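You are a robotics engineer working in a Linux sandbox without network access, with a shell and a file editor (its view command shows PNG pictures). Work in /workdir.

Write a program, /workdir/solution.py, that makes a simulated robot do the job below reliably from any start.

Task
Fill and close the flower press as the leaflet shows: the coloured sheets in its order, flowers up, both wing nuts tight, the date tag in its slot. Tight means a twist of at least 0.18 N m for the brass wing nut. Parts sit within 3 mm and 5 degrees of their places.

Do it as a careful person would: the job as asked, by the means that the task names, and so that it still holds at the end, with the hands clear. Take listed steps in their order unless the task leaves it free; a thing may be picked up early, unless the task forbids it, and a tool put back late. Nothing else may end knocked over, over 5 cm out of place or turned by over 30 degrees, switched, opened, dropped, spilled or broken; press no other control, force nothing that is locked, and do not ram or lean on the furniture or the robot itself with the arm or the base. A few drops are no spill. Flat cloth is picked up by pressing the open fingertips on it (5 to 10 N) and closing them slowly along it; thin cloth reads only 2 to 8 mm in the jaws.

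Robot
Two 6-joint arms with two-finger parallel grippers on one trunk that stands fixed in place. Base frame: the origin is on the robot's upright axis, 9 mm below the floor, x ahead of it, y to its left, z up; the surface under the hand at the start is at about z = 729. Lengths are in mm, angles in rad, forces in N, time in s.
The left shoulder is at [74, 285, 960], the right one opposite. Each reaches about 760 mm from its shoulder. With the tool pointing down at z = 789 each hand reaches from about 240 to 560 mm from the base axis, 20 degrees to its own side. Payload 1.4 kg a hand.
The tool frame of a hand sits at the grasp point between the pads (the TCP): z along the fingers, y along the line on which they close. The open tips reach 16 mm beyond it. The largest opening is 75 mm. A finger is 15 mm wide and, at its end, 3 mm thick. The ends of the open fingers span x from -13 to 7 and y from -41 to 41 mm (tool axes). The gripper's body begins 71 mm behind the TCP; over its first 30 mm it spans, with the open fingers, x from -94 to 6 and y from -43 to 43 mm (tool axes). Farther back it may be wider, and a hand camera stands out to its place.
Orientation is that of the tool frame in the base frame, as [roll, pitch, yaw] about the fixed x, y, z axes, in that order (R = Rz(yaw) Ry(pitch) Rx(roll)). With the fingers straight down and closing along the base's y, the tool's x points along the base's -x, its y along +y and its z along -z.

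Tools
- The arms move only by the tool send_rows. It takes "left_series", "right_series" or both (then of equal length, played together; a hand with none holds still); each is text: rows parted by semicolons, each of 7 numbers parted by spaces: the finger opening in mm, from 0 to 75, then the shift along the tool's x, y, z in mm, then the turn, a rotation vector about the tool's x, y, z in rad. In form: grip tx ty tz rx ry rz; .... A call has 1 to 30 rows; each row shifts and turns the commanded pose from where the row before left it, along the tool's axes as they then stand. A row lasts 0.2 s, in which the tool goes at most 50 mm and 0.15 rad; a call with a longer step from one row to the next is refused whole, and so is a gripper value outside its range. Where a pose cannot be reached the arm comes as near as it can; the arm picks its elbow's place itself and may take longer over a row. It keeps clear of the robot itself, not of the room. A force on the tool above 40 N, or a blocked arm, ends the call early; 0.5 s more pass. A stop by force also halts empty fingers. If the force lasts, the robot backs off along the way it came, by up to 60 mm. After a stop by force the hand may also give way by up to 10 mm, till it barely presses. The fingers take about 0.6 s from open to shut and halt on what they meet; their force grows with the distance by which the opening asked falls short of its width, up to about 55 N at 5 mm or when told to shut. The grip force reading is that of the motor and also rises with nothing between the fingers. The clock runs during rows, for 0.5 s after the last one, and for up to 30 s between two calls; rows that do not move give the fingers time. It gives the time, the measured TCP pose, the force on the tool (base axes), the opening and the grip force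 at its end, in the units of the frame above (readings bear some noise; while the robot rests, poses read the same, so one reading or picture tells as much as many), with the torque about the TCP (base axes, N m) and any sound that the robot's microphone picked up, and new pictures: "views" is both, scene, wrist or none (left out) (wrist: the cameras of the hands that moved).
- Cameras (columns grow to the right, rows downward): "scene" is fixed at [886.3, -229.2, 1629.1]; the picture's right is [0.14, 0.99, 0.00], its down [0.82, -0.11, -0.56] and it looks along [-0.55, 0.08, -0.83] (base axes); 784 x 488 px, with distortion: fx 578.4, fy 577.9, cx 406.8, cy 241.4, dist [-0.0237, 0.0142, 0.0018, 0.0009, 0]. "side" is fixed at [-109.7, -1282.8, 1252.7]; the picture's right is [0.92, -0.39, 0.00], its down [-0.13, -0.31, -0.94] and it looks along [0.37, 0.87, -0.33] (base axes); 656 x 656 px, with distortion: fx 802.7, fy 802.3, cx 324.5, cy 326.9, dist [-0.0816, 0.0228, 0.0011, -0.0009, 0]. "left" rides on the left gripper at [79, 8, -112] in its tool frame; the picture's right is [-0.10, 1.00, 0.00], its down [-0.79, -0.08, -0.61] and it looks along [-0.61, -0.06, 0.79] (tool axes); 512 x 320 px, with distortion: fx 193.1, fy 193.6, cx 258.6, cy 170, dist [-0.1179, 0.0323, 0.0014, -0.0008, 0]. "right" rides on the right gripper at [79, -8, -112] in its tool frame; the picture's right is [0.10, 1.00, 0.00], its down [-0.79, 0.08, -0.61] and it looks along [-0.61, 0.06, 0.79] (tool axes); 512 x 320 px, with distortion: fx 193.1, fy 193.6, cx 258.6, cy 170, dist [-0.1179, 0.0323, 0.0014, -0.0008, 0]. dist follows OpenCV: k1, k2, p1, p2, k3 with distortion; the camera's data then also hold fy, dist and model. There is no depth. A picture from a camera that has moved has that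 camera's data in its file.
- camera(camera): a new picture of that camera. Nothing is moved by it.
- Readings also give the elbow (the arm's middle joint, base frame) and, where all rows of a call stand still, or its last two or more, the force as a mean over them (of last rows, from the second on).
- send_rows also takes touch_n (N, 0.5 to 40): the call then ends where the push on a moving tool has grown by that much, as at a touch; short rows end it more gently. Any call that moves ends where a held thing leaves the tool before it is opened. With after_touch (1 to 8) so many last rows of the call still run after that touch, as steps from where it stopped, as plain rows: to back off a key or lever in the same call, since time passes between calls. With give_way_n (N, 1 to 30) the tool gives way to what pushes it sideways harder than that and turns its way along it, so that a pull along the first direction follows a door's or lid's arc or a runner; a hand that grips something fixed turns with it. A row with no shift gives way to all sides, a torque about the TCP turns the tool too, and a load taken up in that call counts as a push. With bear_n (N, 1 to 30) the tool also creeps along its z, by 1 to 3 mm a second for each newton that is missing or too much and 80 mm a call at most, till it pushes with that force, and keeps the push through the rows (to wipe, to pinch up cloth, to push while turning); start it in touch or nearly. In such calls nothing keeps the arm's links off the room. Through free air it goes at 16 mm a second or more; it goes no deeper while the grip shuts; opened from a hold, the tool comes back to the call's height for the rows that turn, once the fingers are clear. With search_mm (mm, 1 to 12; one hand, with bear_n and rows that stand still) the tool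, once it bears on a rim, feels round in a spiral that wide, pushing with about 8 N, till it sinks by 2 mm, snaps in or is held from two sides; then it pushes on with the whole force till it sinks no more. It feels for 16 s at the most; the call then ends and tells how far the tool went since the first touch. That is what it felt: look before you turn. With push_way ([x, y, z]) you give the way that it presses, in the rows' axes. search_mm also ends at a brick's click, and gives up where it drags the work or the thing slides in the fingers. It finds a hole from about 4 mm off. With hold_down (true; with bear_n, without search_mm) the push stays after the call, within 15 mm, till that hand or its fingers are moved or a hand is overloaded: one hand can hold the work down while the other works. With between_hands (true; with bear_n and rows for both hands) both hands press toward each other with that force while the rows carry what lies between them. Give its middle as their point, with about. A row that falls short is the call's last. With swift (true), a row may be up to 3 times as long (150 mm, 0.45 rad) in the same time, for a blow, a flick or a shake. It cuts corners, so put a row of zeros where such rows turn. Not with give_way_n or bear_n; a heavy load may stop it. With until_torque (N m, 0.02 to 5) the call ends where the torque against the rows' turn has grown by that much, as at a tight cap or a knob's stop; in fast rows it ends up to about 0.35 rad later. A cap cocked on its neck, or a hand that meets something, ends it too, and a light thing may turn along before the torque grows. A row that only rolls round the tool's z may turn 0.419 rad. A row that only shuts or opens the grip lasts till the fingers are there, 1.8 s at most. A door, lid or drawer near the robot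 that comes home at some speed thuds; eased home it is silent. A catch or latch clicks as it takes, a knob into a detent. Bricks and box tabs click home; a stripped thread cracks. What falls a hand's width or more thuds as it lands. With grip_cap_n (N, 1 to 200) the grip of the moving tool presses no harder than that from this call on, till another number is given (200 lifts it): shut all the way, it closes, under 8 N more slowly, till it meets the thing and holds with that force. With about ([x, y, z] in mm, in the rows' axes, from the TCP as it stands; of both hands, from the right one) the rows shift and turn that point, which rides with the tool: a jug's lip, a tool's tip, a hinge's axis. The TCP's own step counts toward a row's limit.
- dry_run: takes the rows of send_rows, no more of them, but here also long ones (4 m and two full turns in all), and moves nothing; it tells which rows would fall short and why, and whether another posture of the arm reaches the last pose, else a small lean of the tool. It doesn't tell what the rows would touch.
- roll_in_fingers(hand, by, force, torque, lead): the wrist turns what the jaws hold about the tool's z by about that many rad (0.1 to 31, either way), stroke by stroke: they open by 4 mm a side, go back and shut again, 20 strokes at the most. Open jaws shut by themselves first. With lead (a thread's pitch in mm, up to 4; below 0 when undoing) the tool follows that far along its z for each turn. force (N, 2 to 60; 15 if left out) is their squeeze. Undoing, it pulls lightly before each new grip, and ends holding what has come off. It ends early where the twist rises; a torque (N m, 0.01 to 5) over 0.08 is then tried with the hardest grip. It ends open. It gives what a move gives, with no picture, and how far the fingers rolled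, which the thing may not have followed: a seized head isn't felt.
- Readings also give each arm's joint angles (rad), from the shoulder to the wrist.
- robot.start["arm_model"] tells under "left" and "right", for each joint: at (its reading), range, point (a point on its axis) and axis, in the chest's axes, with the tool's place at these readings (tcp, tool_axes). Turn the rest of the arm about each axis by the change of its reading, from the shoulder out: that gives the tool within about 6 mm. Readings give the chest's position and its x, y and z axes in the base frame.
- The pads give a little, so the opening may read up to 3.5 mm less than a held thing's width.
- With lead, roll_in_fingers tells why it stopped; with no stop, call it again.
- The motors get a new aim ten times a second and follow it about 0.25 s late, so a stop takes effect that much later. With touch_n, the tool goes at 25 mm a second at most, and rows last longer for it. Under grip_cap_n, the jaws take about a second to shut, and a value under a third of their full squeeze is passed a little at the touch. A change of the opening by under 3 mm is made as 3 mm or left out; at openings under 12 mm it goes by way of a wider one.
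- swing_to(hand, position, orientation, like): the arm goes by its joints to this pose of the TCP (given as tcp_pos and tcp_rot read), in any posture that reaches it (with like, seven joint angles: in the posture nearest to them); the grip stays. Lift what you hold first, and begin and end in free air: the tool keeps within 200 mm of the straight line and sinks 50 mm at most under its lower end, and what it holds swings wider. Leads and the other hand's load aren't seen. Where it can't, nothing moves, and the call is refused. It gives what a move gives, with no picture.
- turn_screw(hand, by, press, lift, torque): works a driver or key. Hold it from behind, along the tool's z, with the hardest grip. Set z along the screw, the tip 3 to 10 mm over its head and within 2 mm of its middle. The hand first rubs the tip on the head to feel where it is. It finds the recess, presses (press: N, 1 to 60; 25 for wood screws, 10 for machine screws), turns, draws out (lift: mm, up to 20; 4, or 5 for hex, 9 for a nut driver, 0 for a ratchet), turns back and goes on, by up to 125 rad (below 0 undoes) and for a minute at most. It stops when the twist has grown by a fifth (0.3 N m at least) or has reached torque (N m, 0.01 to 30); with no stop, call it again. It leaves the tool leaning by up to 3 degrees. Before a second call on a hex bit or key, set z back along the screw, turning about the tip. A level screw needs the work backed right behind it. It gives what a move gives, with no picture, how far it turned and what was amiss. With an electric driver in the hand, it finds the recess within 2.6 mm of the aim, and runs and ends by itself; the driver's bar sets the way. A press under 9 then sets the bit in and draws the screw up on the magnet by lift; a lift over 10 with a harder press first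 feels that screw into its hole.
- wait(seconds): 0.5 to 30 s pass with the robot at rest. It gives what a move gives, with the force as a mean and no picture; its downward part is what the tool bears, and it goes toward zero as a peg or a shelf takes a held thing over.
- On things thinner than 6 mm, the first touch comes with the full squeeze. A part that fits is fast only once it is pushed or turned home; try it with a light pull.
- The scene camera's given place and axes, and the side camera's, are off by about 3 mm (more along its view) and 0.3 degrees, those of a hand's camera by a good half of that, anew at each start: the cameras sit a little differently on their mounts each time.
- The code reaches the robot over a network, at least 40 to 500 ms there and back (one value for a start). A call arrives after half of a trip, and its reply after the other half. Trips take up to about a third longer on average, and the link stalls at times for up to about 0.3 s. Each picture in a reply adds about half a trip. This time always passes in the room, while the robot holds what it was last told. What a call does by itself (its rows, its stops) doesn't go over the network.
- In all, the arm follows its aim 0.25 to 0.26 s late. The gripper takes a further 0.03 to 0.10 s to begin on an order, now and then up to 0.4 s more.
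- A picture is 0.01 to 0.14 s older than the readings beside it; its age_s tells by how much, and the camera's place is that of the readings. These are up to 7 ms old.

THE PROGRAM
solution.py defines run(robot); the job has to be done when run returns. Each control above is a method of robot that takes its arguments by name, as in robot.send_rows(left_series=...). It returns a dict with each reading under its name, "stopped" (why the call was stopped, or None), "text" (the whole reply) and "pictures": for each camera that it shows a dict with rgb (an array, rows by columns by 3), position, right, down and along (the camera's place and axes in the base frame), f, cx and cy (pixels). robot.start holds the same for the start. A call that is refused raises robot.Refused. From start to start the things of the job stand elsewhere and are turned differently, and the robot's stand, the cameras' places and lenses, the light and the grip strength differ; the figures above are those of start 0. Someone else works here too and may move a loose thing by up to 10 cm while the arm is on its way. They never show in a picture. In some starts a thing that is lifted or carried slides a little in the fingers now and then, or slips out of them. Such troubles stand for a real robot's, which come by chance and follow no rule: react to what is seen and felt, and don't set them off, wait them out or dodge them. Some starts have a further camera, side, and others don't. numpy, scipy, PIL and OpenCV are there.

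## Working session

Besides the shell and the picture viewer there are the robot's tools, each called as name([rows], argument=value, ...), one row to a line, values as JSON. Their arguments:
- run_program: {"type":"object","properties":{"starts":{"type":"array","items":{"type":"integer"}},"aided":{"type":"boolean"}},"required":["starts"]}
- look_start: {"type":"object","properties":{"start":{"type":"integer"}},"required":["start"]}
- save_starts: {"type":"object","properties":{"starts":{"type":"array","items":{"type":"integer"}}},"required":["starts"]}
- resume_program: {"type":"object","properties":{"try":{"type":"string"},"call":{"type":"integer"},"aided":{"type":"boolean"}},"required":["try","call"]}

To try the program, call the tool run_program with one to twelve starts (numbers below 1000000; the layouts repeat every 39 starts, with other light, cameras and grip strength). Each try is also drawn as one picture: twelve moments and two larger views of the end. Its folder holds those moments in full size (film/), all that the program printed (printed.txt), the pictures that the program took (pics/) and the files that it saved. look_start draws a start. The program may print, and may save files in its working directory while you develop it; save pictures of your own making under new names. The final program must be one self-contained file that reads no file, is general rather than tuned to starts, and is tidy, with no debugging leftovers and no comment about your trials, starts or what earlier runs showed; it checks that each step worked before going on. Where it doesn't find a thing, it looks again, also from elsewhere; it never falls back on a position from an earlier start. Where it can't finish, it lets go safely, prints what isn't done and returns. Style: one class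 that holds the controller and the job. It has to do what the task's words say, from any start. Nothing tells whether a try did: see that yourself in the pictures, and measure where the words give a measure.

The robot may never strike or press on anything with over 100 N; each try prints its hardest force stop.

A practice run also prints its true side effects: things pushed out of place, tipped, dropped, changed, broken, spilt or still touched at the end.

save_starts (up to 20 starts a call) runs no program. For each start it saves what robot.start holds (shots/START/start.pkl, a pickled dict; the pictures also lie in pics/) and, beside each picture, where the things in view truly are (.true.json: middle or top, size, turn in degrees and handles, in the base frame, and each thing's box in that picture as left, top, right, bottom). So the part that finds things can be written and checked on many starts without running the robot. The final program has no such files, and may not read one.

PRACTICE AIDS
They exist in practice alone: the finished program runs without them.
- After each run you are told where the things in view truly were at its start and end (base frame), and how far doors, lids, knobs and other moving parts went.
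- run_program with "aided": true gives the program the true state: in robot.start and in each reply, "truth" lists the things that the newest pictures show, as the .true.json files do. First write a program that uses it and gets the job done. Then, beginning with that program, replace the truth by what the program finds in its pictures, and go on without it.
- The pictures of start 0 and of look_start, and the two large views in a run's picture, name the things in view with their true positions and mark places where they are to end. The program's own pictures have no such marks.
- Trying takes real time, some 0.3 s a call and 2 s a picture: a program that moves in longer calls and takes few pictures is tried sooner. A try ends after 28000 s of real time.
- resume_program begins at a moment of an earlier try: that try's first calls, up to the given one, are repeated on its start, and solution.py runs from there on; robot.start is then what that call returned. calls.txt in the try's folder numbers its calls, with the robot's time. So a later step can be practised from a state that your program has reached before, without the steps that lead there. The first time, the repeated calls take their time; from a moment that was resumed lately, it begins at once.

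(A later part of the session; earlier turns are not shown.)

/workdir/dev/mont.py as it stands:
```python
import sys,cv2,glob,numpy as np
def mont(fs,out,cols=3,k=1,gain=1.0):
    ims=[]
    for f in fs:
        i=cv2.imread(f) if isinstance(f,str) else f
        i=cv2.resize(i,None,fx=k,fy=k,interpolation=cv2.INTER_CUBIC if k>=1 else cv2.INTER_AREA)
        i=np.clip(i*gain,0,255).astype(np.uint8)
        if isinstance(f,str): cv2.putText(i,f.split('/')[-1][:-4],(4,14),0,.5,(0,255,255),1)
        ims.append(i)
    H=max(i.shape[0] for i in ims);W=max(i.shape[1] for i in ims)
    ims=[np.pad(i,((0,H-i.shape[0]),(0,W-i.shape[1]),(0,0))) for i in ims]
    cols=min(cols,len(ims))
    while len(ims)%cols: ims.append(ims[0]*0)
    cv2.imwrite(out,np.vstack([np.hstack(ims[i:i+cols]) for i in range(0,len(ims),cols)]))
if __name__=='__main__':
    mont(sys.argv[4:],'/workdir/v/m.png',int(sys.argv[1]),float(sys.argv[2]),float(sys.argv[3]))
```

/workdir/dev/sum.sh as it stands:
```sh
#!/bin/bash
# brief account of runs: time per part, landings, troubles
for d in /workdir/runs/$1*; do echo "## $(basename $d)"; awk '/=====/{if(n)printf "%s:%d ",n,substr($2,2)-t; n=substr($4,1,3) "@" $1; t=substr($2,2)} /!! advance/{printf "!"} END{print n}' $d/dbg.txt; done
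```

run_program(starts=[50,49,55,58])

```text
start 50: the program ran to its end; ended at 3064 s after 1248 calls; force stops 0; side effects: none; picture: runs/024_start50/film.png
truly, at the start (base frame, mm): corrugated spacer middle [227.0, 188.0, 732.0], turned -89.0 degrees; daisy blotter sheet middle [417.0, -299.0, 731.0], turned -89.0 degrees; corrugated spacer middle [317.0, 189.0, 732.0], turned -89.0 degrees; violet blotter sheet middle [237.0, -302.0, 731.0], turned -89.0 degrees; corrugated spacer middle [407.0, 191.0, 732.0], turned -89.0 degrees; poppy blotter sheet middle [507.0, -297.0, 731.0], turned -89.0 degrees; corrugated spacer middle [497.0, 193.0, 732.0], turned -89.0 degrees; fern blotter sheet middle [327.0, -300.0, 731.0], turned -89.0 degrees; corrugated spacer middle [440.0, -53.0, 732.0], turned -89.0 degrees; flower press top middle [522.0, -51.0, 736.0], turned -89.0 degrees; brass washer middle [241.0, -2.0, 731.0], turned -89.0 degrees; brass washer middle [243.0, -112.0, 731.0], turned -89.0 degrees; date tag middle [242.0, -57.0, 745.0], turned -89.0 degrees; brass wing nut middle [296.0, -175.0, 728.0], turned -90.0 degrees; brass wing nut middle [282.0, 62.0, 728.0], turned 20.0 degrees; flower press base middle [355.0, -55.0, 757.0], turned -89.0 degrees
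truly, at the end (base frame, mm): corrugated spacer middle [355.0, -54.0, 736.0], turned -89.0 degrees; daisy blotter sheet middle [355.0, -55.0, 739.0], turned -89.0 degrees; corrugated spacer middle [356.0, -54.0, 742.0], turned -89.0 degrees; violet blotter sheet middle [356.0, -54.0, 745.0], turned -89.0 degrees; corrugated spacer middle [356.0, -54.0, 748.0], turned -89.0 degrees; poppy blotter sheet middle [356.0, -54.0, 751.0], turned -89.0 degrees; corrugated spacer middle [356.0, -54.0, 760.0], turned -89.0 degrees; fern blotter sheet middle [356.0, -54.0, 757.0], turned -89.0 degrees; corrugated spacer middle [355.0, -54.0, 754.0], turned -89.0 degrees; flower press top middle [356.0, -54.0, 768.0], turned -89.0 degrees; brass washer middle [354.0, 24.0, 775.0], turned -61.0 degrees; brass washer middle [357.0, -131.0, 775.0], turned -84.0 degrees; date tag middle [356.0, -312.0, 722.0], turned 119.0 degrees; brass wing nut middle [357.0, -132.0, 784.0], turned -5.0 degrees; brass wing nut middle [354.0, 24.0, 784.0], turned -10.0 degrees; badge press lever middle [266.0, 488.0, 1058.0], turned to -0.0 degrees (shut 0.0, open 70.0)
truly, parts that move: badge press lever turns from 0 (shut) to 70 (open) degrees: -0 at the start, -0 to -0 on the way, -0 at the end
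  STOP 166 stopped in row 13 (right hand): the held thing left the tool; the commanded pose is now the measured one
Trying again: the right arm didn't finish a move (stopped in row 13 (right hand): the held thing left the tool; the commanded pose is now the measured one).
Trying again: the washer doesn't lie in the fingers as it should.
Trying again: the washer doesn't go in.
  STOP 536 stopped in row 6 (right hand): the torque grew by the amount asked; the commanded pose is now the measured one
Trying again: the nut doesn't go in.
  STOP 717 stopped in row 6 (right hand): the torque grew by the amount asked; the commanded pose is now the measured one
  STOP 734 stopped in row 3 (right hand): the torque grew by the amount asked; the commanded pose is now the measured one
t: 1792.5
left_tcp_pos: [355.4, -65.5, 825.4]
left_tcp_rot: [3.068, 0.078, 1.457]
left_contact_force: [2.7, -3.2, 11.0]
left_mean force: [-1.11, 1.09, 9.63]
left_torque: [-0.19, 0.12, 0.07]
left_opening: 3.0
left_grasp_force: 53.2
left_joint angles: [0.955, 0.915, 0.0, 1.108, 1.011, 1.573, -0.728]
left_elbow: [193.0, 113.1, 1120.8]
right_tcp_pos: [242.3, -427.5, 1236.1]
right_tcp_rot: [3.131, 0.92
t: 1828.1
left_tcp_pos: [356.1, -64.5, 823.1]
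left_tcp_rot: [3.087, 0.141, 1.434]
left_contact_force: [2.9, -1.7, 8.8]
left_mean force: [-0.08, 1.11, 9.73]
left_torque: [-0.14, 0.12, 0.07]
left_opening: 3.0
left_grasp_force: 53.5
left_joint angles: [0.932, 0.876, 0.0, 1.183, 0.942, 1.511, -0.766]
left_elbow: [192.8, 120.9, 1129.1]
right_tcp_pos: [242.2, -427.5, 1236.1]
right_tcp_rot: [3.131, 0.925
Trying again: the tag doesn't go in.
t: 1938.8
left_tcp_pos: [358.1, -68.0, 826.5]
left_tcp_rot: [3.124, 0.039, 1.422]
left_contact_force: [-4.3, 4.5, 7.5]
left_mean force: [0.17, 0.11, 9.72]
left_torque: [-0.03, 0.01, 0.01]
left_opening: 3.0
left_grasp_force: 53.2
left_joint angles: [0.949, 1.018, 0.0, 0.916, 1.169, 1.557, -0.77]
left_elbow: [201.9, 101.0, 1099.1]
right_tcp_pos: [237.9, -430.9, 1236.7]
right_tcp_rot: [3.131, 0.921, 
Trying again: the tag doesn't go in.
Stopped: the tag can't be put in its place. Not done: tag.
calls 1248 real 4413 s, of it robot 4212 s

start 49: the program ran to its end; ended at 1231 s after 518 calls; force stops 0; side effects: none; picture: runs/024_start49/film.png
truly, at the start (base frame, mm): corrugated spacer middle [374.0, 177.0, 735.0], turned -90.0 degrees; daisy blotter sheet middle [559.0, -311.0, 734.0], turned -90.0 degrees; corrugated spacer middle [464.0, 178.0, 735.0], turned -90.0 degrees; violet blotter sheet middle [379.0, -313.0, 734.0], turned -90.0 degrees; corrugated spacer middle [554.0, 179.0, 735.0], turned -90.0 degrees; poppy blotter sheet middle [649.0, -311.0, 734.0], turned -90.0 degrees; corrugated spacer middle [644.0, 179.0, 735.0], turned -90.0 degrees; fern blotter sheet middle [469.0, -312.0, 734.0], turned -90.0 degrees; corrugated spacer middle [585.0, -66.0, 735.0], turned -90.0 degrees; flower press top middle [667.0, -66.0, 739.0],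 turned -90.0 degrees; brass washer middle [386.0, -13.0, 733.0], turned -90.0 degrees; brass washer middle [387.0, -123.0, 733.0], turned -90.0 degrees; date tag middle [387.0, -68.0, 748.0], turned -90.0 degrees; brass wing nut middle [329.0, 114.0, 730.0], turned 87.0 degrees; brass wing nut middle [313.0, -181.0, 721.0], turned -94.0 degrees; badge press lever middle [417.0, 477.0, 1061.0], turned to -0.0 degrees (shut 0.0, open 70.0)
truly, at the end (base frame, mm): corrugated spacer middle [499.0, -66.0, 739.0], turned -89.0 degrees; daisy blotter sheet middle [500.0, -67.0, 742.0], turned -90.0 degrees; corrugated spacer middle [500.0, -68.0, 745.0], turned -89.0 degrees; violet blotter sheet middle [499.0, -67.0, 748.0], turned -89.0 degrees; corrugated spacer middle [499.0, -67.0, 751.0], turned -89.0 degrees; poppy blotter sheet middle [500.0, -67.0, 754.0], turned -90.0 degrees; corrugated spacer middle [644.0, 179.0, 735.0], turned -90.0 degrees; fern blotter sheet middle [469.0, -312.0, 734.0], turned -90.0 degrees; corrugated spacer middle [499.0, -67.0, 757.0], turned -89.0 degrees; flower press top middle [667.0, -65.0, 739.0], turned -90.0 degrees; brass washer middle [386.0, -13.0, 733.0], turned -90.0 degrees; brass washer middle [387.0, -123.0, 733.0], turned -90.0 degrees; date tag middle [387.0, -68.0, 748.0], turned -90.0 degrees; brass wing nut middle [329.0, 114.0, 730.0], turned 87.0 degrees; brass wing nut middle [313.0, -181.0, 721.0], turned -94.0 degrees; badge press lever middle [417.0, 477.0, 1061.0], turned to -0.0 degrees (shut 0.0, open 70.0)
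truly, parts that move: badge press lever turns from 0 (shut) to 70 (open) degrees: -0 at the start, -0 to -0 on the way, -0 at the end; badge press ram slides from 0 (shut) to 52 (open) mm: -0 at the start, -0 to -0 on the way, -0 at the end
Stopped: the spacer is nowhere to be seen. Not done: spacer, green sheet, spacer, top, washer, washer, nut, nut, tag.
calls 518 real 1118 s, of it robot 1066 s

start 55: the program ran to its end; ended at 1223 s after 613 calls; force stops 0; side effects: none; picture: runs/024_start55/film.png
truly, at the start (base frame, mm): corrugated spacer middle [327.0, 288.0, 750.0], turned -83.0 degrees; daisy blotter sheet middle [565.0, -177.0, 749.0], turned -83.0 degrees; corrugated spacer middle [416.0, 299.0, 750.0], turned -83.0 degrees; violet blotter sheet middle [386.0, -199.0, 749.0], turned -83.0 degrees; corrugated spacer middle [506.0, 310.0, 750.0], turned -83.0 degrees; poppy blotter sheet middle [654.0, -166.0, 749.0], turned -83.0 degrees; corrugated spacer middle [595.0, 320.0, 750.0], turned -83.0 degrees; fern blotter sheet middle [476.0, -188.0, 749.0], turned -83.0 degrees; corrugated spacer middle [563.0, 70.0, 750.0], turned -83.0 degrees; flower press top middle [645.0, 80.0, 754.0], turned -83.0 degrees; brass washer middle [360.0, 100.0, 749.0], turned -83.0 degrees; brass washer middle [373.0, -9.0, 749.0], turned -83.0 degrees; date tag middle [367.0, 46.0, 763.0], turned -83.0 degrees; brass wing nut middle [434.0, -1.0, 746.0], turned -90.0 degrees; brass wing nut middle [306.0, 148.0, 746.0], turned 0.0 degrees; flower press base middle [479.0, 59.0, 775.0], turned -83.0 degrees
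truly, at the end (base frame, mm): corrugated spacer middle [479.0, 60.0, 754.0], turned -83.0 degrees; daisy blotter sheet middle [479.0, 61.0, 757.0], turned -83.0 degrees; corrugated spacer middle [478.0, 60.0, 760.0], turned -83.0 degrees; violet blotter sheet middle [479.0, 60.0, 763.0], turned -83.0 degrees; corrugated spacer middle [479.0, 60.0, 766.0], turned -83.0 degrees; poppy blotter sheet middle [479.0, 60.0, 769.0], turned -83.0 degrees; corrugated spacer middle [479.0, 59.0, 778.0], turned -83.0 degrees; fern blotter sheet middle [479.0, 59.0, 775.0], turned -84.0 degrees; corrugated spacer middle [479.0, 59.0, 772.0], turned -84.0 degrees; flower press top middle [583.0, 64.0, 754.0], turned -109.0 degrees; brass washer middle [360.0, 100.0, 749.0], turned -83.0 degrees; brass washer middle [373.0, -9.0, 749.0], turned -83.0 degrees; date tag middle [367.0, 46.0, 763.0], turned -83.0 degrees; brass wing nut middle [434.0, -1.0, 746.0], turned -90.0 degrees; brass wing nut middle [306.0, 148.0, 746.0], turned 0.0 degrees; badge press lever middle [335.0, 591.0, 1076.0], turned to -0.0 degrees (shut 0.0, open 70.0)
truly, parts that move: badge press lever turns from 0 (shut) to 70 (open) degrees: -0 at the start, -0 to -0 on the way, -0 at the end
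Trying again: the green sheet doesn't go in.
  STOP 301 stopped in row 6 (right hand): the held thing left the tool; the commanded pose is now the measured one
  STOP 318 stopped in row 6 (right hand): the held thing left the tool; the commanded pose is now the measured one
Trying again: the right arm didn't finish a move (stopped in row 6 (right hand): the held thing left the tool; the commanded pose is now the measured one).
Trying again: the right hand doesn't settle over the top.
Trying again: the right hand doesn't settle over the top.
Trying again: the top doesn't go in.
Trying again: the right hand doesn't settle over the top.
Trying again: the right hand doesn't settle over the top.
Trying again: the top doesn't go in.
Trying again: the right hand doesn't settle over the top.
Trying again: the right hand doesn't settle over the top.
Stopped: the right hand doesn't settle over the top. Not done: top, washer, washer, nut, nut, tag.
calls 613 real 1261 s, of it robot 1216 s

start 58: the program ran to its end; ended at 589 s after 284 calls; force stops 0; side effects: none; picture: runs/024_start58/film.png
truly, at the start (base frame, mm): corrugated spacer middle [345.0, 115.0, 745.0], turned -89.0 degrees; daisy blotter sheet middle [536.0, -371.0, 744.0], turned -89.0 degrees; corrugated spacer middle [435.0, 117.0, 745.0], turned -89.0 degrees; violet blotter sheet middle [356.0, -375.0, 744.0], turned -89.0 degrees; corrugated spacer middle [525.0, 119.0, 745.0], turned -89.0 degrees; poppy blotter sheet middle [626.0, -369.0, 744.0], turned -89.0 degrees; corrugated spacer middle [615.0, 121.0, 745.0], turned -89.0 degrees; fern blotter sheet middle [446.0, -373.0, 744.0], turned -89.0 degrees; corrugated spacer middle [559.0, -126.0, 745.0], turned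 -89.0 degrees; flower press top middle [641.0, -124.0, 749.0], turned -89.0 degrees; brass washer middle [360.0, -75.0, 743.0], turned -89.0 degrees; brass washer middle [362.0, -185.0, 743.0], turned -89.0 degrees; date tag middle [361.0, -130.0, 758.0], turned -89.0 degrees; brass wing nut middle [403.0, -153.0, 740.0], turned -102.0 degrees; brass wing nut middle [280.0, -266.0, 731.0], turned 140.0 degrees; flower press base middle [474.0, -128.0, 770.0], turned -89.0 degrees
truly, at the end (base frame, mm): corrugated spacer middle [475.0, -128.0, 749.0], turned -89.0 degrees; daisy blotter sheet middle [474.0, -128.0, 752.0], turned -89.0 degrees; corrugated spacer middle [475.0, -127.0, 755.0], turned -89.0 degrees; violet blotter sheet middle [474.0, -128.0, 758.0], turned -89.0 degrees; corrugated spacer middle [475.0, -127.0, 761.0], turned -89.0 degrees; poppy blotter sheet middle [473.0, -128.0, 764.0], turned -89.0 degrees; corrugated spacer middle [615.0, 121.0, 745.0], turned -89.0 degrees; fern blotter sheet middle [446.0, -373.0, 744.0], turned -89.0 degrees; corrugated spacer middle [525.0, -128.0, 755.0], turned -89.0 degrees; flower press top middle [641.0, -124.0, 749.0], turned -89.0 degrees; brass washer middle [360.0, -75.0, 743.0], turned -89.0 degrees; brass washer middle [362.0, -185.0, 743.0], turned -89.0 degrees; date tag middle [361.0, -130.0, 758.0], turned -89.0 degrees; brass wing nut middle [403.0, -153.0, 740.0], turned -102.0 degrees; brass wing nut middle [280.0, -266.0, 731.0], turned 140.0 degrees; badge press lever middle [384.0, 416.0, 1071.0], turned to -0.0 degrees (shut 0.0, open 70.0)
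truly, parts that move: badge press lever turns from 0 (shut) to 70 (open) degrees: -0 at the start, -0 to -0 on the way, -0 at the end
  STOP 228 stopped in row 8 (right hand): the held thing left the tool; the commanded pose is now the measured one
Trying again: the right arm didn't finish a move (stopped in row 8 (right hand): the held thing left the tool; the commanded pose is now the measured one).
Trying again: no hand can take the spacer as it lies.
Trying again: no hand can take the spacer as it lies.
Trying again: no hand can take the spacer as it lies.
Trying again: no hand can take the spacer as it lies.
Trying again: no hand can take the spacer as it lies.
Trying again: no hand can take the spacer as it lies.
Trying again: no hand can take the spacer as it lies.
Stopped: no hand can take the spacer as it lies. Not done: spacer, green sheet, spacer, top, washer, washer, nut, nut, tag.
calls 284 real 637 s, of it robot 579 s
```

```bash
cd /workdir && dev/sum.sh 024 && awk '/===== tag/{f=1} f' runs/024_start50/dbg.txt | grep -v refitW | head -60 | cut -c1-170
```

```text
## 024_start49
spa@31:52 pin@62:36 spa@82:42 yel@104:52 spa@134:51 blu@162:23 blu@170:41 blu@186:39 blu@202:30 blu@214:52 spa@241:16 spa@248:26 spa@261:27 spa@272:26 spa@283:30 spa@296:23 spa@307:26 spa@318:30 spa@331:26 spa@342:27 spa@353:27 spa@364:28 spa@375:27 spa@386:48 spa@411
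## 024_start50
spa@26:53 pin@51:42 spa@74:53 yel@100:48 spa@123:54 !blu@150:35 blu@166:69 spa@200:38 gre@222:44 spa@247:44 top@268:46 !was@291:51 was@315:58 !was@341:77 was@380:61 nut@406:43 tig@430:328 !nut@547:38 nut@567:44 nut@585:59 tig@614:326 tig@728:18 !tag@739:130 !tag@796:135 tag@854:70 tag@877:67 tag@903:60 tag@926:63 tag@948:59 tag@969:64 tag@991:60 tag@1012:61 tag@1035:56 tag@1055:62 tag@1078:54 tag@1098:62 tag@1121:57 tag@1143:62 tag@1166:53 tag@1186:56 tag@1206:56 tag@1226
## 024_start55
spa@24:45 pin@48:73 spa@90:51 yel@116:47 spa@140:47 blu@164:28 blu@174:51 blu@193:38 blu@209:54 spa@236:40 !gre@256:80 !gre@301:34 gre@318:71 spa@358:23 spa@366:54 top@393:17 !top@400:44 !top@420:23 !top@434:73 !top@480:54 !top@501:22 !top@515:76 !top@563:54 !top@584:23 !top@598
## 024_start58
spa@25:37 pin@47:47 spa@79:35 yel@101:37 spa@125:73 blu@177:20 blu@185:52 !spa@217:20 !spa@228:25 !spa@237:22 !spa@244:24 !spa@251:19 !spa@256:29 !spa@264:20 !spa@270:22 !spa@276
739 t1714 ===== tag
739 t1714 approach left tag [-113.0 2.6 46.0 -90.0 0.0 0.0] 18 
742 t1728  look l [-113.8 0.5 72.8 -90.6 0.1 -0.8] n169 0.90 inn [-1.3 -1.2 -1.6] o18.2 F [-0.4 -0.2 2.8] tz0.02
742 t1728    refit tag [-113.0 -0.0 -0.0 0.0 0.0 0.0] n20 0.47 step [-0.2 0.0 0.0 -0.0 -0.0 0.0]
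744 t1731  look l [-112.9 6.0 62.6 -90.6 0.1 0.3] n152 0.92 inn [-0.5 -0.5 -0.1] o18.2 F [-1.9 1.9 1.6] tz0.03
744 t1731    refit tag [-114.2 2.4 -0.0 0.0 0.0 -0.5] n45 0.97 step [0.0 -0.0 0.0 0.0 0.0 -0.2]
746 t1734  look l [-113.6 5.4 62.6 -90.5 0.5 0.2] n149 0.90 inn [-0.3 -0.2 -0.4] o18.2 F [0.2 -0.2 1.1] tz0.04
746 t1734    refit tag [-114.2 2.4 -0.0 0.0 0.0 -0.6] n42 0.90 step [0.0 -0.0 0.0 0.0 0.0 -0.1]
746 t1734   shift [0.0 0.0 -16.6]
748 t1739   grip 0 3.0 53.0 tz-0.02
749 t1739  look l [-113.4 5.6 45.8 -90.4 0.3 0.5] n135 0.89 inn [0.2 -0.9 -0.4] o3.0 F [-1.7 4.1 2.5] tz-0.02
749 t1739   shift [0.0 0.0 20.0]
751 t1741  look l [-113.5 5.8 59.1 -90.4 0.3 0.6] n146 0.89 inn [0.1 -0.1 -1.7] o3.0 F [0.4 -0.9 -2.3] tz0.05
751 t1741    refit tag [-113.9 2.6 13.3 -0.0 0.5 -0.4] n26 0.84 step [0.0 -0.0 0.0 -0.0 -0.0 -0.0]
751 t1741 insert [-0.0 2.6 99.2 -90.0 0.0 -0.0]
753 t1746  look l [-3.2 2.6 118.4 -90.4 0.2 -0.1] n274 0.96 inn [-2.0 -0.5 0.9] o3.0 F [-1.0 1.0 1.3] tz0.04
753 t1746    refit tag [-3.1 -0.5 72.6 0.1 -0.1 -0.5] n19 0.62 step [0.0 -0.0 -0.0 0.0 -0.0 -0.0]
755 t1750  look l [0.4 4.1 101.3 -90.0 -0.1 0.2] n266 0.94 inn [-0.4 -0.2 0.4] o3.0 F [0.0 -0.3 2.6] tz0.01
755 t1750    refit tag [0.3 1.1 55.5 0.3 0.2 -0.1] n25 0.84 step [-0.0 -0.0 0.0 -0.0 0.0 0.0]
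757 t1753  look l [0.0 4.5 100.9 -90.1 -0.2 0.3] n265 0.94 inn [-0.1 -0.1 0.1] o3.0 F [-1.0 0.1 2.3] tz0.05
757 t1753    refit tag [-0.2 1.6 55.1 0.4 0.3 -0.2] n24 0.78 step [-0.0 -0.0 0.0 -0.0 0.0 0.0]
759 t1756  look l [-0.7 4.4 100.9 -89.9 -0.0 0.4] n272 0.97 inn [-0.4 0.1 -0.2] o3.0 F [3.1 -3.2 5.8] tz0.00
759 t1756    refit tag [-0.9 1.3 55.1 0.2 0.3 0.0] n25 0.81 step [0.0 -0.0 0.0 -0.0 -0.0 -0.0]
761 t1759  look l [-0.8 3.9 100.7 -90.1 0.2 0.3] n270 0.97 inn [-0.4 0.1 -0.1] o3.0 F [3.2 -5.2 6.5] tz0.07
761 t1759    refit tag [-1.0 0.6 54.9 0.0 0.3 -0.2] n24 0.78 step [0.0 -0.0 0.0 -0.0 -0.0 -0.0]
763 t1762  look l [-0.4 4.1 100.8 -90.0 -0.0 0.1] n266 0.95 inn [-0.2 -0.1 0.1] o3.0 F [3.0 -5.0 6.9] tz0.04
763 t1762    refit tag [-0.4 1.0 55.0 0.2 0.1 -0.1] n27 0.90 step [0.0 -0.0 0.0 -0.0 -0.0 -0.0]
765 t1765  look l [1.3 3.0 101.0 -90.0 0.4 0.2] n267 0.95 inn [0.0 -0.2 0.2] o3.0 F [-0.9 1.0 1.6] tz0.04
765 t1765    refit tag [1.2 -0.4 55.2 -0.3 0.1 -0.2] n10 0.33 step [-0.0 0.0 -0.0 0.0 0.0 0.0]
767 t1768  look l [-2.3 8.3 98.1 -89.9 6.7 -2.4] n251 0.97 inn [-1.4 -0.1 0.1] o3.0 F [2.0 -3.8 5.3] tz0.05
767 t1768    refit tag [-2.1 2.4 53.5 0.2 0.5 -0.2] n12 0.39 step [0.0 -0.0 0.0 -0.0 -0.0 -0.0]
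769 t1771  look l [-0.3 6.6 100.2 -89.5 3.6 -0.8] n257 0.97 inn [-0.8 -0.1 0.6] o3.0 F [-0.5 1.7 1.6] tz0.04
769 t1771    refit tag [-0.1 -0.1 55.2 -0.5 0.3 0.1] n25 0.90 step [-0.0 0.0 -0.0 0.0 0.0 0.0]
769 t1771   shift [0.0 0.0 -10.5]
771 t1775  look l [-0.6 6.7 99.1 -89.6 3.7 -0.8] n255 0.97 inn [0.0 -0.9 1.6] o3.0 F [0.7 -2.3 16.3] tz0.03
771 t1775    refit tag [-0.5 -0.0 54.1 -0.6 0.3 0.1] n25 0.90 step [-0.0 0.0 -0.0 0.0 0.0 0.0]
773 t1792  look l [-1.4 6.4 99.3 -90.1 3.5 -1.6] n254 0.96 inn [1.7 2.2 -0.3] o3.0 F [2.7 -3.2 11.0] tz0.07
773 t1792    refit tag [-0.8 -0.1 54.3 -0.3 -0.4 -0.4] n26 0.93 step [-0.0 0.0 -0.0 0.0 0.0 0.0]
773 t1792   shift [0.0 0.0 20.0]
775 t1795  look l [-2.1 6.1 107.2 -90.1 3.4 -1.1] n260 0.98 inn [-0.6 0.3 -1.9] o3.0 F [0.0 0.1 -2.5] tz0.01
775 t1795    refit tag [-1.9 -0.4 62.2 -0.3 0.0 -0.4] n10 0.35 step [0.0 -0.0 0.0 -0.0 -0.0 -0.0]
777 t1798  look l [-11.6 15.3 101.2 -90.0 6.3 2.3] n274 0.98 inn [-1.4 -1.2 2.4] o3.0 F [1.5 -2.3 16.7] tz0.06
777 t1798    refit tag [-12.7 9.3 52.6 0.5 1.8 1.0] n11 0.71 step [-0.0 0.0 -0.0 0.0 0.0 0.0]
779 t1801  look l [-4.7 6.4 101.5 -90.7 8.1 1.6] n259 0.95 inn [-0.5 -0.4 0.8] o3.0 F [0.2 -3.1 16.2] tz0.04
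779 t1801    refit tag [-5.3 -1.1 53.1 -1.2 1.1 0.3] n12 0.72 step [-0.0 0.0 0.0 0.0 0.0 0.0]
781 t1804  look l [-2.1 8.2 101.3 -91.0 7.1 1.1] n259 0.95 inn [-0.4 0.1 0.7] o3.0 F [-3.6 2.6 10.4] tz0.01
781 t1804    refit tag [-2.2 1.5 52.8 -0.2 0.6 0.0] n11 0.71 step [-0.0 0.0 -0.0 0.0 0.0 0.0]
783 t1807  look l [-0.9 7.1 101.4 -90.8 7.0 0.9] n261 0.96 inn [-0.1 -0.2 -0.3] o3.0 F [-1.5 0.0 8.8] tz0.06
783 t1807    refit tag [-0.9 0.5 52.9 -0.2 0.4 0.2] n16 1.00 step [0.0 -0.0 0.0 -0.0 -0.0 -0.0]
783 t1807   shift [0.0 0.0 -8.2]
785 t1810  look l [-1.0 7.3 101.1 -90.8 7.1 0.8] n262 0.96 inn [0.4 -0.2 1.8] o3.0 F [0.7 -2.0 22.3] tz0.02
785 t1810    refit tag [-0.8 0.6 52.6 -0.3 0.3 0.2] n16 1.00 step [0.0 -0.0 0.0 -0.0 -0.0 -0.0]
787 t1828  look l [-0.6 7.5 97.3 -91.2 6.9 -0.0] n254 0.97 inn [1.6 2.2 -1.3] o3.0 F [2.9 -1.7 8.8] tz0.07
787 t1828    refit tag [0.2 1.0 48.8 -0.0 -0.6 -0.2] n14 1.00 step [-0.0 0.0 -0.0 0.0 0.0 0.0]
787 t1828   shift [0.0 0.0 20.0]
789 t1831  look l [-4.1 7.9 107.2 -91.4 6.7 1.0] n268 0.95 inn [-0.8 0.2 -2.0] o3.0 F [-0.1 1.5 -2.1] tz0.00
789 t1831    refit tag [-4.2 1.5 58.7 0.1 0.4 -0.4] n13 0.38 step [0.0 0.0 -0.0 0.0 0.0 -0.0]
789 t1831 !! insert the tag doesn't go in
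789 t1831 !! advance the tag doesn't go in
791 t1836  look l [-118.5 3.9 69.6 -91.1 0.5 0.8] n156 0.90 inn [-0.9 -1.7 -1.3] o3.0 F [0.1 0.4 2.0] tz0.04
```

```bash
cd /workdir/dev && cat ov.py lib.py | head -80
```

```text
from lib import *
from mont import mont
def rdir(r): return glob.glob('/workdir/runs/%s*'%r)[0] if '_' not in r else glob.glob('/workdir/runs/%s_start%s'%tuple(r.split('_')))[0]
def load(r,n):
    d=rdir(r);v,parts,top=pickle.load(open(d+'/v%04d.pkl'%n,'rb'));v=SimpleNamespace(**v)
    V=sorted(glob.glob(d+'/v*.pkl'));F=sorted(glob.glob(d+'/pics/*_left.png')+glob.glob(d+'/pics/*_right.png'),key=lambda f:int(os.path.basename(f).split('_')[0]));f=F[V.index(d+'/v%04d.pkl'%n)-len(V)];v.raw=cv2.imread(f)
    v.smooth=cv2.GaussianBlur(v.raw[...,::-1].astype(np.float32),(0,0),.7);v.free=np.zeros(v.raw.shape[:2],np.float32);v.free[4:-4,4:-4]=1
    blank_hand(v,v.tool,v.opening,2);b=v.smooth.mean((0,1));balance(v);v.bal=np.clip(v.raw*(v.smooth.mean((0,1))/b)[::-1]*1.7,0,255).astype(np.uint8)
    s=FlowerPress(SimpleNamespace(start=start(int(d.split('start')[1])%39)));s.parts=[new_part(*p) for p in parts];s.stack_top=top
    return s,v
def draw(s,v,k=2,box=None,only=None):
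    im=cv2.resize(v.bal,None,fx=k,fy=k,interpolation=cv2.INTER_CUBIC)
    E=[(s.in_view(v,s.fixed),(0,255,0))]+[(s.edges_of(v,p),(255,255,0) if p.state in('loose','placed') else (255,0,255)) for p in s.parts if (only is None or any(p is q for q in only)) and not(p.state=='lost' and not p.pose[:3,3].any())]
    for e,c in E:
        if len(e):
            px=project(v,e[:,:3])
            for p in px[sample(v.free,px)>.99]: cv2.circle(im,tuple(((p+.5)*k).astype(int).tolist()),1,c,-1)
    if box: x,y,r=box;im=np.pad(im,((r*k,r*k),(r*k,r*k),(0,0)))[int(y)*k:(int(y)+2*r)*k,int(x)*k:(int(x)+2*r)*k]
    return im.copy()
if __name__=='__main__':
    a=sys.argv[1:];z=a[1].startswith('z');ims=[]
    for n in map(int,a[1+z:]):
        s,v=load(a[0],n);r=int(a[1][1:]) if z else 0
        im=draw(s,v,max(1,150//r),(*project(v,carry(v.tool,(0,0,12))),r)) if z else draw(s,v,2 if len(a)<3 else 1)
        cv2.putText(im,str(n),(4,14),0,.5,(0,255,255),1);ims.append(im)
    mont(ims,'/workdir/v/m.png',4 if z else 2)
import glob,pickle,json,sys,os
_src=''.join(open(f).read() for f in sorted(glob.glob('/workdir/src/[a-y]_*.py')));open('/workdir/dev/_all.py','w').write(_src)
exec(compile(_src,'/workdir/dev/_all.py','exec'))
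np.set_printoptions(precision=2,suppress=True,linewidth=200)
def tcp(r,h): return pose(r[h+'_tcp_pos'],Rotation.from_euler('xyz',r[h+'_tcp_rot']).as_matrix())
def start(s): return pickle.load(open(f'/workdir/shots/{s}/start.pkl','rb'))
def chains(st): return {h:arm_linkage(st['arm_model'][h],pose(st['chest position'],np.transpose(st['chest axes']))) for h in HANDS}
TRAYS=pickle.load(open('/workdir/dev/trays.pkl','rb'))
def g6(a,b=np.eye(4)):
    d=gap(a,b); d[3:]=np.degrees(d[3:]); return d
```

```bash
cd /workdir/dev && python3 ov.py 024_50 z50 744 749 751 755 761 765 767 769 771 773 785 787; awk '/===== tag/{f=1} f' ../runs/024_start50/dbg.txt | grep refitW | head -22 | cut -c1-170; grep -n "seated" ../runs/024_start50/dbg.txt | cut -c1-120
```

```text
742 t1728    refitW tag [-114.2 2.4 -0.0 0.0 0.0 -0.4] n43 0.97 step [-0.0 0.0 -0.0 0.0 0.0 -0.0]
744 t1731    refitW tag [-114.1 2.3 -0.0 0.0 0.0 -1.9] n45 0.98 step [-0.0 -0.0 -0.0 0.0 0.0 -0.0]
746 t1734    refitW tag [-114.2 1.5 -0.0 0.0 0.0 -1.3] n44 0.95 step [0.0 0.0 -0.0 0.0 0.0 -0.0]
751 t1741    refitW tag [-113.5 1.4 12.9 4.0 0.3 0.7] n28 1.00 step [0.1 -0.6 -0.3 1.9 -0.0 0.6]
753 t1746    refitW tag [-0.4 -0.5 71.1 -2.0 -3.4 0.2] n27 0.84 step [0.1 -0.1 -0.3 -0.2 -0.1 0.3]
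755 t1750    refitW tag [-0.8 1.1 55.2 4.0 1.7 -1.0] n30 1.00 step [-0.0 -0.8 -0.3 2.3 -0.4 0.2]
757 t1753    refitW tag [-1.2 0.9 54.8 2.9 1.5 -1.5] n29 1.00 step [-0.1 -0.9 -0.5 2.3 -0.5 0.2]
759 t1756    refitW tag [-0.0 0.5 55.3 -2.5 -0.9 1.6] n29 0.98 step [0.1 -0.1 0.2 0.6 -0.1 0.5]
761 t1759    refitW tag [0.1 1.3 55.3 4.0 -0.9 1.7] n30 1.00 step [0.1 -0.4 0.1 1.6 -0.2 0.7]
763 t1762    refitW tag [-0.6 0.1 53.5 0.7 0.5 -0.7] n27 0.93 step [-0.0 -0.2 -0.6 -0.3 0.1 -0.1]
765 t1765    refitW tag [-0.6 2.0 56.1 6.4 3.1 -0.2] n31 1.00 step [-0.0 -0.5 -0.0 1.9 0.5 -0.1]
767 t1768    refitW tag [-0.9 -0.8 53.5 -3.6 -1.3 -0.4] n9 1.00 step [-0.0 0.1 0.2 -0.6 -0.2 0.1]
769 t1771    refitW tag [-0.5 2.1 55.9 5.9 1.4 0.7] n28 0.94 step [0.1 -0.4 0.5 2.4 0.2 0.3]
771 t1775    refitW tag [-1.0 0.6 53.9 1.1 0.6 -0.8] n28 0.97 step [-0.1 -0.5 -0.3 1.5 -0.4 0.2]
773 t1792    refitW tag [-1.1 -0.0 54.4 -0.8 -0.5 -1.2] n29 1.00 step [-0.1 -0.0 0.0 0.1 -0.7 0.4]
775 t1795    refitW tag [-0.2 2.5 58.4 3.4 -1.7 0.9] n35 1.00 step [0.1 -0.4 -0.9 -0.1 -0.0 0.4]
777 t1798    refitW tag [-12.8 10.8 53.3 3.3 2.1 1.1] n20 0.87 step [0.1 -0.4 0.9 -1.0 -0.3 0.1]
779 t1801    refitW tag [-5.2 -0.9 53.1 -1.9 1.0 0.5] n10 0.71 step [0.0 0.1 0.0 -0.5 -0.1 0.0]
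781 t1804    refitW tag [-2.6 4.6 52.5 2.7 1.0 0.1] n13 0.62 step [0.0 -0.0 -0.1 0.4 0.0 -0.0]
783 t1807    refitW tag [-0.4 0.2 52.7 -1.0 -0.2 0.4] n19 1.00 step [0.1 0.6 -0.4 1.7 -0.3 0.1]
785 t1810    refitW tag [-0.3 -0.5 52.6 -3.1 -0.3 0.5] n16 1.00 step [0.1 0.6 -0.3 0.7 -0.2 0.1]
787 t1828    refitW tag [-0.3 4.3 48.4 4.6 0.2 -0.2] n14 0.87 step [-0.0 -0.1 -0.1 0.4 0.1 -0.0]
106:51 t138 seated True [-0.2 -0.2 14.0 0.0 0.0 -0.1]
146:74 t180 seated True [-0.9 -1.2 18.0 -0.0 0.0 -0.1]
189:100 t233 seated True [0.3 -0.6 19.8 0.0 0.0 -0.1]
226:123 t281 seated True [0.4 0.2 23.8 0.0 0.0 0.0]
269:150 t335 seated True [0.1 0.1 25.6 0.0 0.0 0.1]
393:200 t439 seated True [0.2 -0.0 29.6 -0.0 0.0 -0.1]
430:222 t477 seated True [-0.1 0.1 31.4 -0.0 0.0 -0.1]
473:247 t521 seated True [-0.0 -0.3 35.4 -0.0 0.0 0.1]
507:268 t565 seated True [0.6 -0.5 37.2 0.0 -0.0 0.0]
544:291 t611 seated True [-0.8 -0.1 41.2 -0.0 0.0 0.0]
634:341 t720 seated True [0.0 78.3 53.2 0.0 0.0 29.6]
744:406 t858 seated True [-0.4 -78.1 53.2 0.0 0.0 30.5]
784:430 t901 seated True [-0.3 78.1 62.5 -0.0 -0.0 -59.3]
870:547 t1229 seated True [-0.9 78.6 56.2 -0.0 -0.0 84.5]
997:614 t1370 seated True [-1.0 -78.0 62.5 0.0 -0.0 118.7]
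1081:728 t1696 seated True [-0.9 -77.3 56.2 0.0 0.0 84.1]
1093:739 t1714 seated True [-1.2 79.1 56.2 -0.0 0.0 78.9]
```

View /workdir/v/m.png

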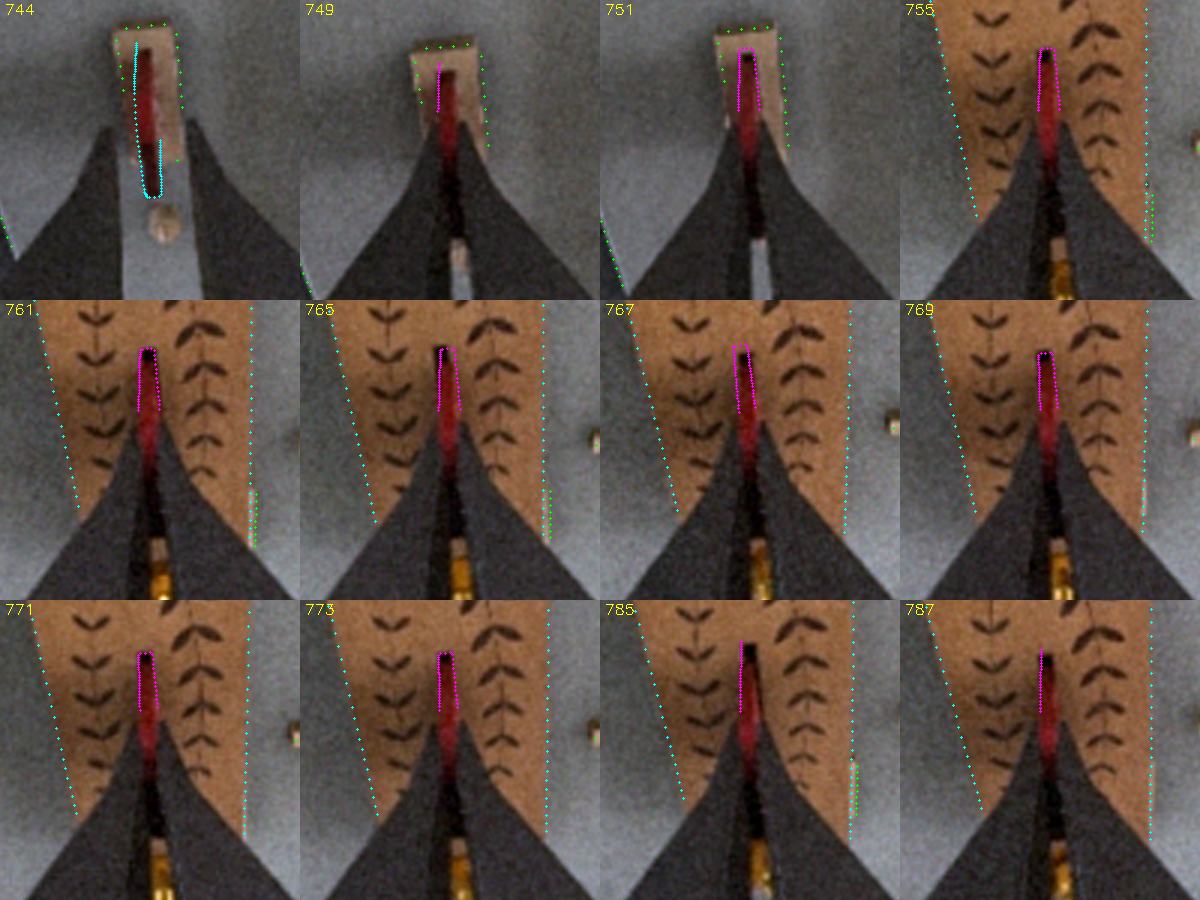

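```bash
cd /workdir && awk '$1>=789 && $1<=950' runs/024_start50/dbg.txt | grep -v "refit\|traces\|shift" | awk '$1<800 || $1>835' | cut -c1-130 | head -70
```

```text
789 t1831  look l [-4.1 7.9 107.2 -91.4 6.7 1.0] n268 0.95 inn [-0.8 0.2 -2.0] o3.0 F [-0.1 1.5 -2.1] tz0.00
789 t1831 !! insert the tag doesn't go in
789 t1831 !! advance the tag doesn't go in
791 t1836  look l [-118.5 3.9 69.6 -91.1 0.5 0.8] n156 0.90 inn [-0.9 -1.7 -1.3] o3.0 F [0.1 0.4 2.0] tz0.04
793 t1839  look l [-113.9 4.9 58.8 -90.5 0.0 0.5] n151 0.90 inn [-0.2 -0.8 0.1] o3.0 F [-0.6 -0.2 1.9] tz0.02
794 t1841   pre-open [-114.2 7.1 53.8 -90.4 -0.4 0.7] F [-1.7 4.0 12.0] T [-0.25  0.08  0.03]
795 t1842   grip 13.0 13.1 0.1 tz0.01
796 t1844 ===== tag
796 t1844 find tag
837 t1950  look l [2.0 5.8 102.0 -90.7 -2.8 -1.9] n280 0.97 inn [0.0 0.1 0.9] o3.0 F [-1.3 -1.4 17.6] tz0.03
839 t1954  look l [2.2 8.1 100.9 -90.7 -3.2 -1.6] n273 0.97 inn [0.2 -0.0 0.8] o3.0 F [0.8 -3.3 20.9] tz0.06
841 t1957  look l [1.9 8.3 101.0 -90.8 -3.3 -1.9] n273 0.97 inn [0.3 -0.3 0.7] o3.0 F [-1.4 0.8 20.3] tz0.06
843 t1960  look l [1.8 8.5 100.7 -90.8 -3.4 -1.8] n273 0.97 inn [0.3 -0.7 1.4] o3.0 F [0.7 -3.1 22.7] tz0.06
845 t1963  look l [1.6 8.7 100.9 -90.9 -3.3 -1.9] n270 0.96 inn [-0.1 -0.2 1.0] o3.0 F [-0.4 -3.2 24.7] tz0.03
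847 t1966  look l [1.4 8.8 100.9 -89.7 -3.4 -1.0] n262 0.98 inn [1.3 0.9 1.0] o3.0 F [2.1 -2.7 24.1] tz0.05
847 t1966 !! insert the tag doesn't go in
847 t1966 !! advance the tag doesn't go in
849 t1971  look l [-119.8 -0.2 56.7 -89.7 0.9 4.2] n132 0.88 inn [-1.0 -1.4 -1.0] o3.0 F [1.0 -1.7 10.7] tz0.02
851 t1974  look l [-115.4 0.9 56.7 -90.1 1.0 2.9] n142 0.93 inn [-0.9 -1.2 0.1] o3.0 F [-0.4 -2.7 12.3] tz0.07
852 t1976   pre-open [-116.5 3.2 54.4 -90.1 0.5 3.0] F [-0.8 -1.4 26.7] T [0.14 0.22 0.05]
853 t1977   grip 13.0 13.1 0.1 tz0.05
854 t1979 ===== tag
854 t1979 find tag
858 t1994  look r [-107.7 -12.7 56.3 -59.7 0.4 -0.1] n129 0.85 inn [-0.5 -0.8 -1.7] o75.0 F [-1.3 -0.3 1.2] tz-0.03
861 t2003  look r [-120.8 8.9 60.8 89.8 0.1 0.1] n158 0.89 inn [-1.3 0.3 -1.4] o75.0 F [-0.9 0.1 0.8] tz-0.08
861 t2003 recognise True tag [-118.0 2.0 16.1 1.5 106.9 -2.3] tilt 107
863 t2010  look r [-113.3 -49.2 77.3 90.1 44.5 -1.1] n109 0.79 inn [-0.5 2.0 0.3] o75.0 F [0.4 0.5 1.6] tz-0.08
863 t2010 recognise True tag [-118.3 2.0 15.9 2.2 106.4 -1.9] tilt 106
863 t2010 approach right tag [-86.3 1.7 20.2 167.5 0.0 -3.9] 48 
865 t2022  look r [-88.7 3.0 50.9 167.6 -0.6 -3.2] n211 0.95 inn [-0.4 0.6 0.2] o48.0 F [-0.7 1.0 1.3] tz0.01
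867 t2025  look r [-85.7 1.8 37.8 167.6 0.0 -4.4] n198 0.96 inn [-0.0 0.4 -0.0] o48.0 F [-0.1 -0.8 2.4] tz0.00
869 t2030   grip 0 33.1 35.6 tz-0.02
872 t2040  look r [12.4 -245.6 46.7 0.4 -33.5 0.6] n197 0.97 inn [-0.3 0.7 -1.8] o33.1 F [-5.8 0.0 1.8] tz-0.04
874 t2043  look r [-4.3 -252.5 39.0 -0.1 -34.8 -0.2] n209 0.96 inn [-0.6 -0.0 -0.8] o33.1 F [-4.2 -0.3 2.1] tz-0.02
875 t2046   pre-open [-4.3 -252.2 25.8 -0.1 -35.0 -0.3] F [-3.9 0.2 1.4] T [-0.06  0.04 -0.03]
876 t2047   grip 43.1 43.0 0.0 tz0.01
877 t2049 ===== tag
877 t2049 find tag
880 t2057  look r [-8.7 -259.6 50.2 -120.3 0.2 0.4] n248 1.00 inn [0.3 0.1 0.1] o75.0 F [0.4 1.1 2.2] tz-0.06
883 t2069  look r [-10.6 -242.7 50.9 119.8 0.2 0.3] n305 0.96 inn [1.0 -0.6 0.5] o75.0 F [-0.2 -1.3 1.3] tz0.02
883 t2069 recognise True tag [21.8 -253.1 2.8 -127.9 0.9 126.1] tilt 91
886 t2079  look r [4.1 -248.0 48.6 0.1 0.3 0.1] n176 0.95 inn [-1.4 0.4 0.3] o75.0 F [0.4 -0.1 1.4] tz-0.04
886 t2079 recognise True tag [21.6 -253.1 2.4 -127.3 0.7 126.6] tilt 90
886 t2079 approach right tag [-14.3 -252.7 17.7 -0.6 24.0 0.0] 48 
888 t2087  look r [-14.3 -254.1 45.0 -0.7 23.5 -0.1] n158 0.94 inn [-0.0 -1.0 0.5] o48.0 F [0.0 0.2 1.3] tz0.00
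890 t2090  look r [-13.7 -251.4 35.8 -0.5 23.9 0.1] n150 0.95 inn [-0.6 0.8 0.1] o48.0 F [-0.3 -0.2 2.5] tz-0.03
892 t2093  look r [-13.7 -254.1 35.4 -0.6 23.8 -0.1] n149 0.95 inn [0.2 -0.6 0.2] o48.0 F [0.1 -0.3 1.3] tz-0.02
894 t2096  look r [-13.6 -251.4 35.5 -0.5 24.1 0.1] n150 0.95 inn [-0.3 0.6 0.1] o48.0 F [-0.2 -0.2 3.0] tz-0.05
896 t2101   grip 0 33.0 36.5 tz-0.03
898 t2108  look r [15.2 -245.9 67.1 30.2 -33.2 0.9] n272 0.95 inn [-0.0 0.6 -1.1] o33.0 F [-0.3 0.1 1.1] tz0.00
900 t2111  look r [14.0 -249.1 52.9 30.0 -34.3 -0.1] n253 0.95 inn [-0.4 -0.1 -0.3] o33.0 F [-3.6 -0.5 2.1] tz0.03
901 t2113   pre-open [14.2 -249.0 41.6 30.0 -34.1 -0.1] F [-0.5 0.5 0.7] T [-0.1   0.03 -0.04]
902 t2114   grip 43.0 42.9 0.0 tz0.01
903 t2116 ===== tag
903 t2116 find tag
905 t2121  look r [18.5 -252.2 47.5 -0.3 -0.5 -0.1] n177 0.92 inn [0.3 0.1 0.4] o74.9 F [-1.4 0.5 1.4] tz-0.04
908 t2130  look r [4.5 -263.5 48.1 -120.0 -0.1 -0.1] n257 1.00 inn [0.1 0.2 0.1] o74.9 F [-1.0 0.5 1.6] tz0.00
908 t2130 recognise True tag [17.8 -247.5 2.5 111.6 27.3 -112.5] tilt 90
911 t2141  look r [-0.1 -260.3 49.3 59.9 24.9 -0.5] n274 0.94 inn [-0.1 0.5 0.1] o74.9 F [0.3 0.5 1.2] tz-0.04
911 t2141 recognise True tag [17.7 -247.5 2.2 110.7 27.7 -113.3] tilt 89
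911 t2141 approach right tag [-14.0 -264.3 18.4 32.5 24.0 -0.5] 48 
913 t2150  look r [-11.6 -265.2 47.9 32.7 23.9 -0.3] n221 0.86 inn [0.6 -0.3 0.4] o47.8 F [0.6 0.3 2.3] tz-0.06
915 t2153  look r [-15.4 -264.7 35.3 32.6 23.8 -0.8] n208 0.87 inn [0.0 -0.2 0.1] o47.8 F [-1.7 0.3 0.8] tz-0.03
917 t2156  look r [-14.3 -264.6 35.9 32.5 24.0 -0.5] n207 0.86 inn [0.1 0.6 0.4] o47.8 F [-0.9 1.5 3.1] tz-0.01
919 t2161   grip 0 32.8 36.2 tz-0.01
921 t2167  look r [14.7 -243.0 68.1 30.4 -32.9 0.7] n273 0.94 inn [-0.2 0.3 -1.3] o32.8 F [0.3 0.6 2.1] tz-0.03
923 t2170  look r [13.0 -245.7 54.3 30.0 -34.4 0.1] n258 0.94 inn [-0.2 0.2 -0.0] o32.8 F [-4.1 -0.7 1.8] tz0.01
924 t2172   pre-open [13.3 -246.1 43.8 29.9 -34.5 0.0] F [-3.7 -0.8 2.4] T [-0.03  0.03 -0.03]
925 t2174   grip 42.8 42.9 0.1 tz-0.01
926 t2176 ===== tag
```

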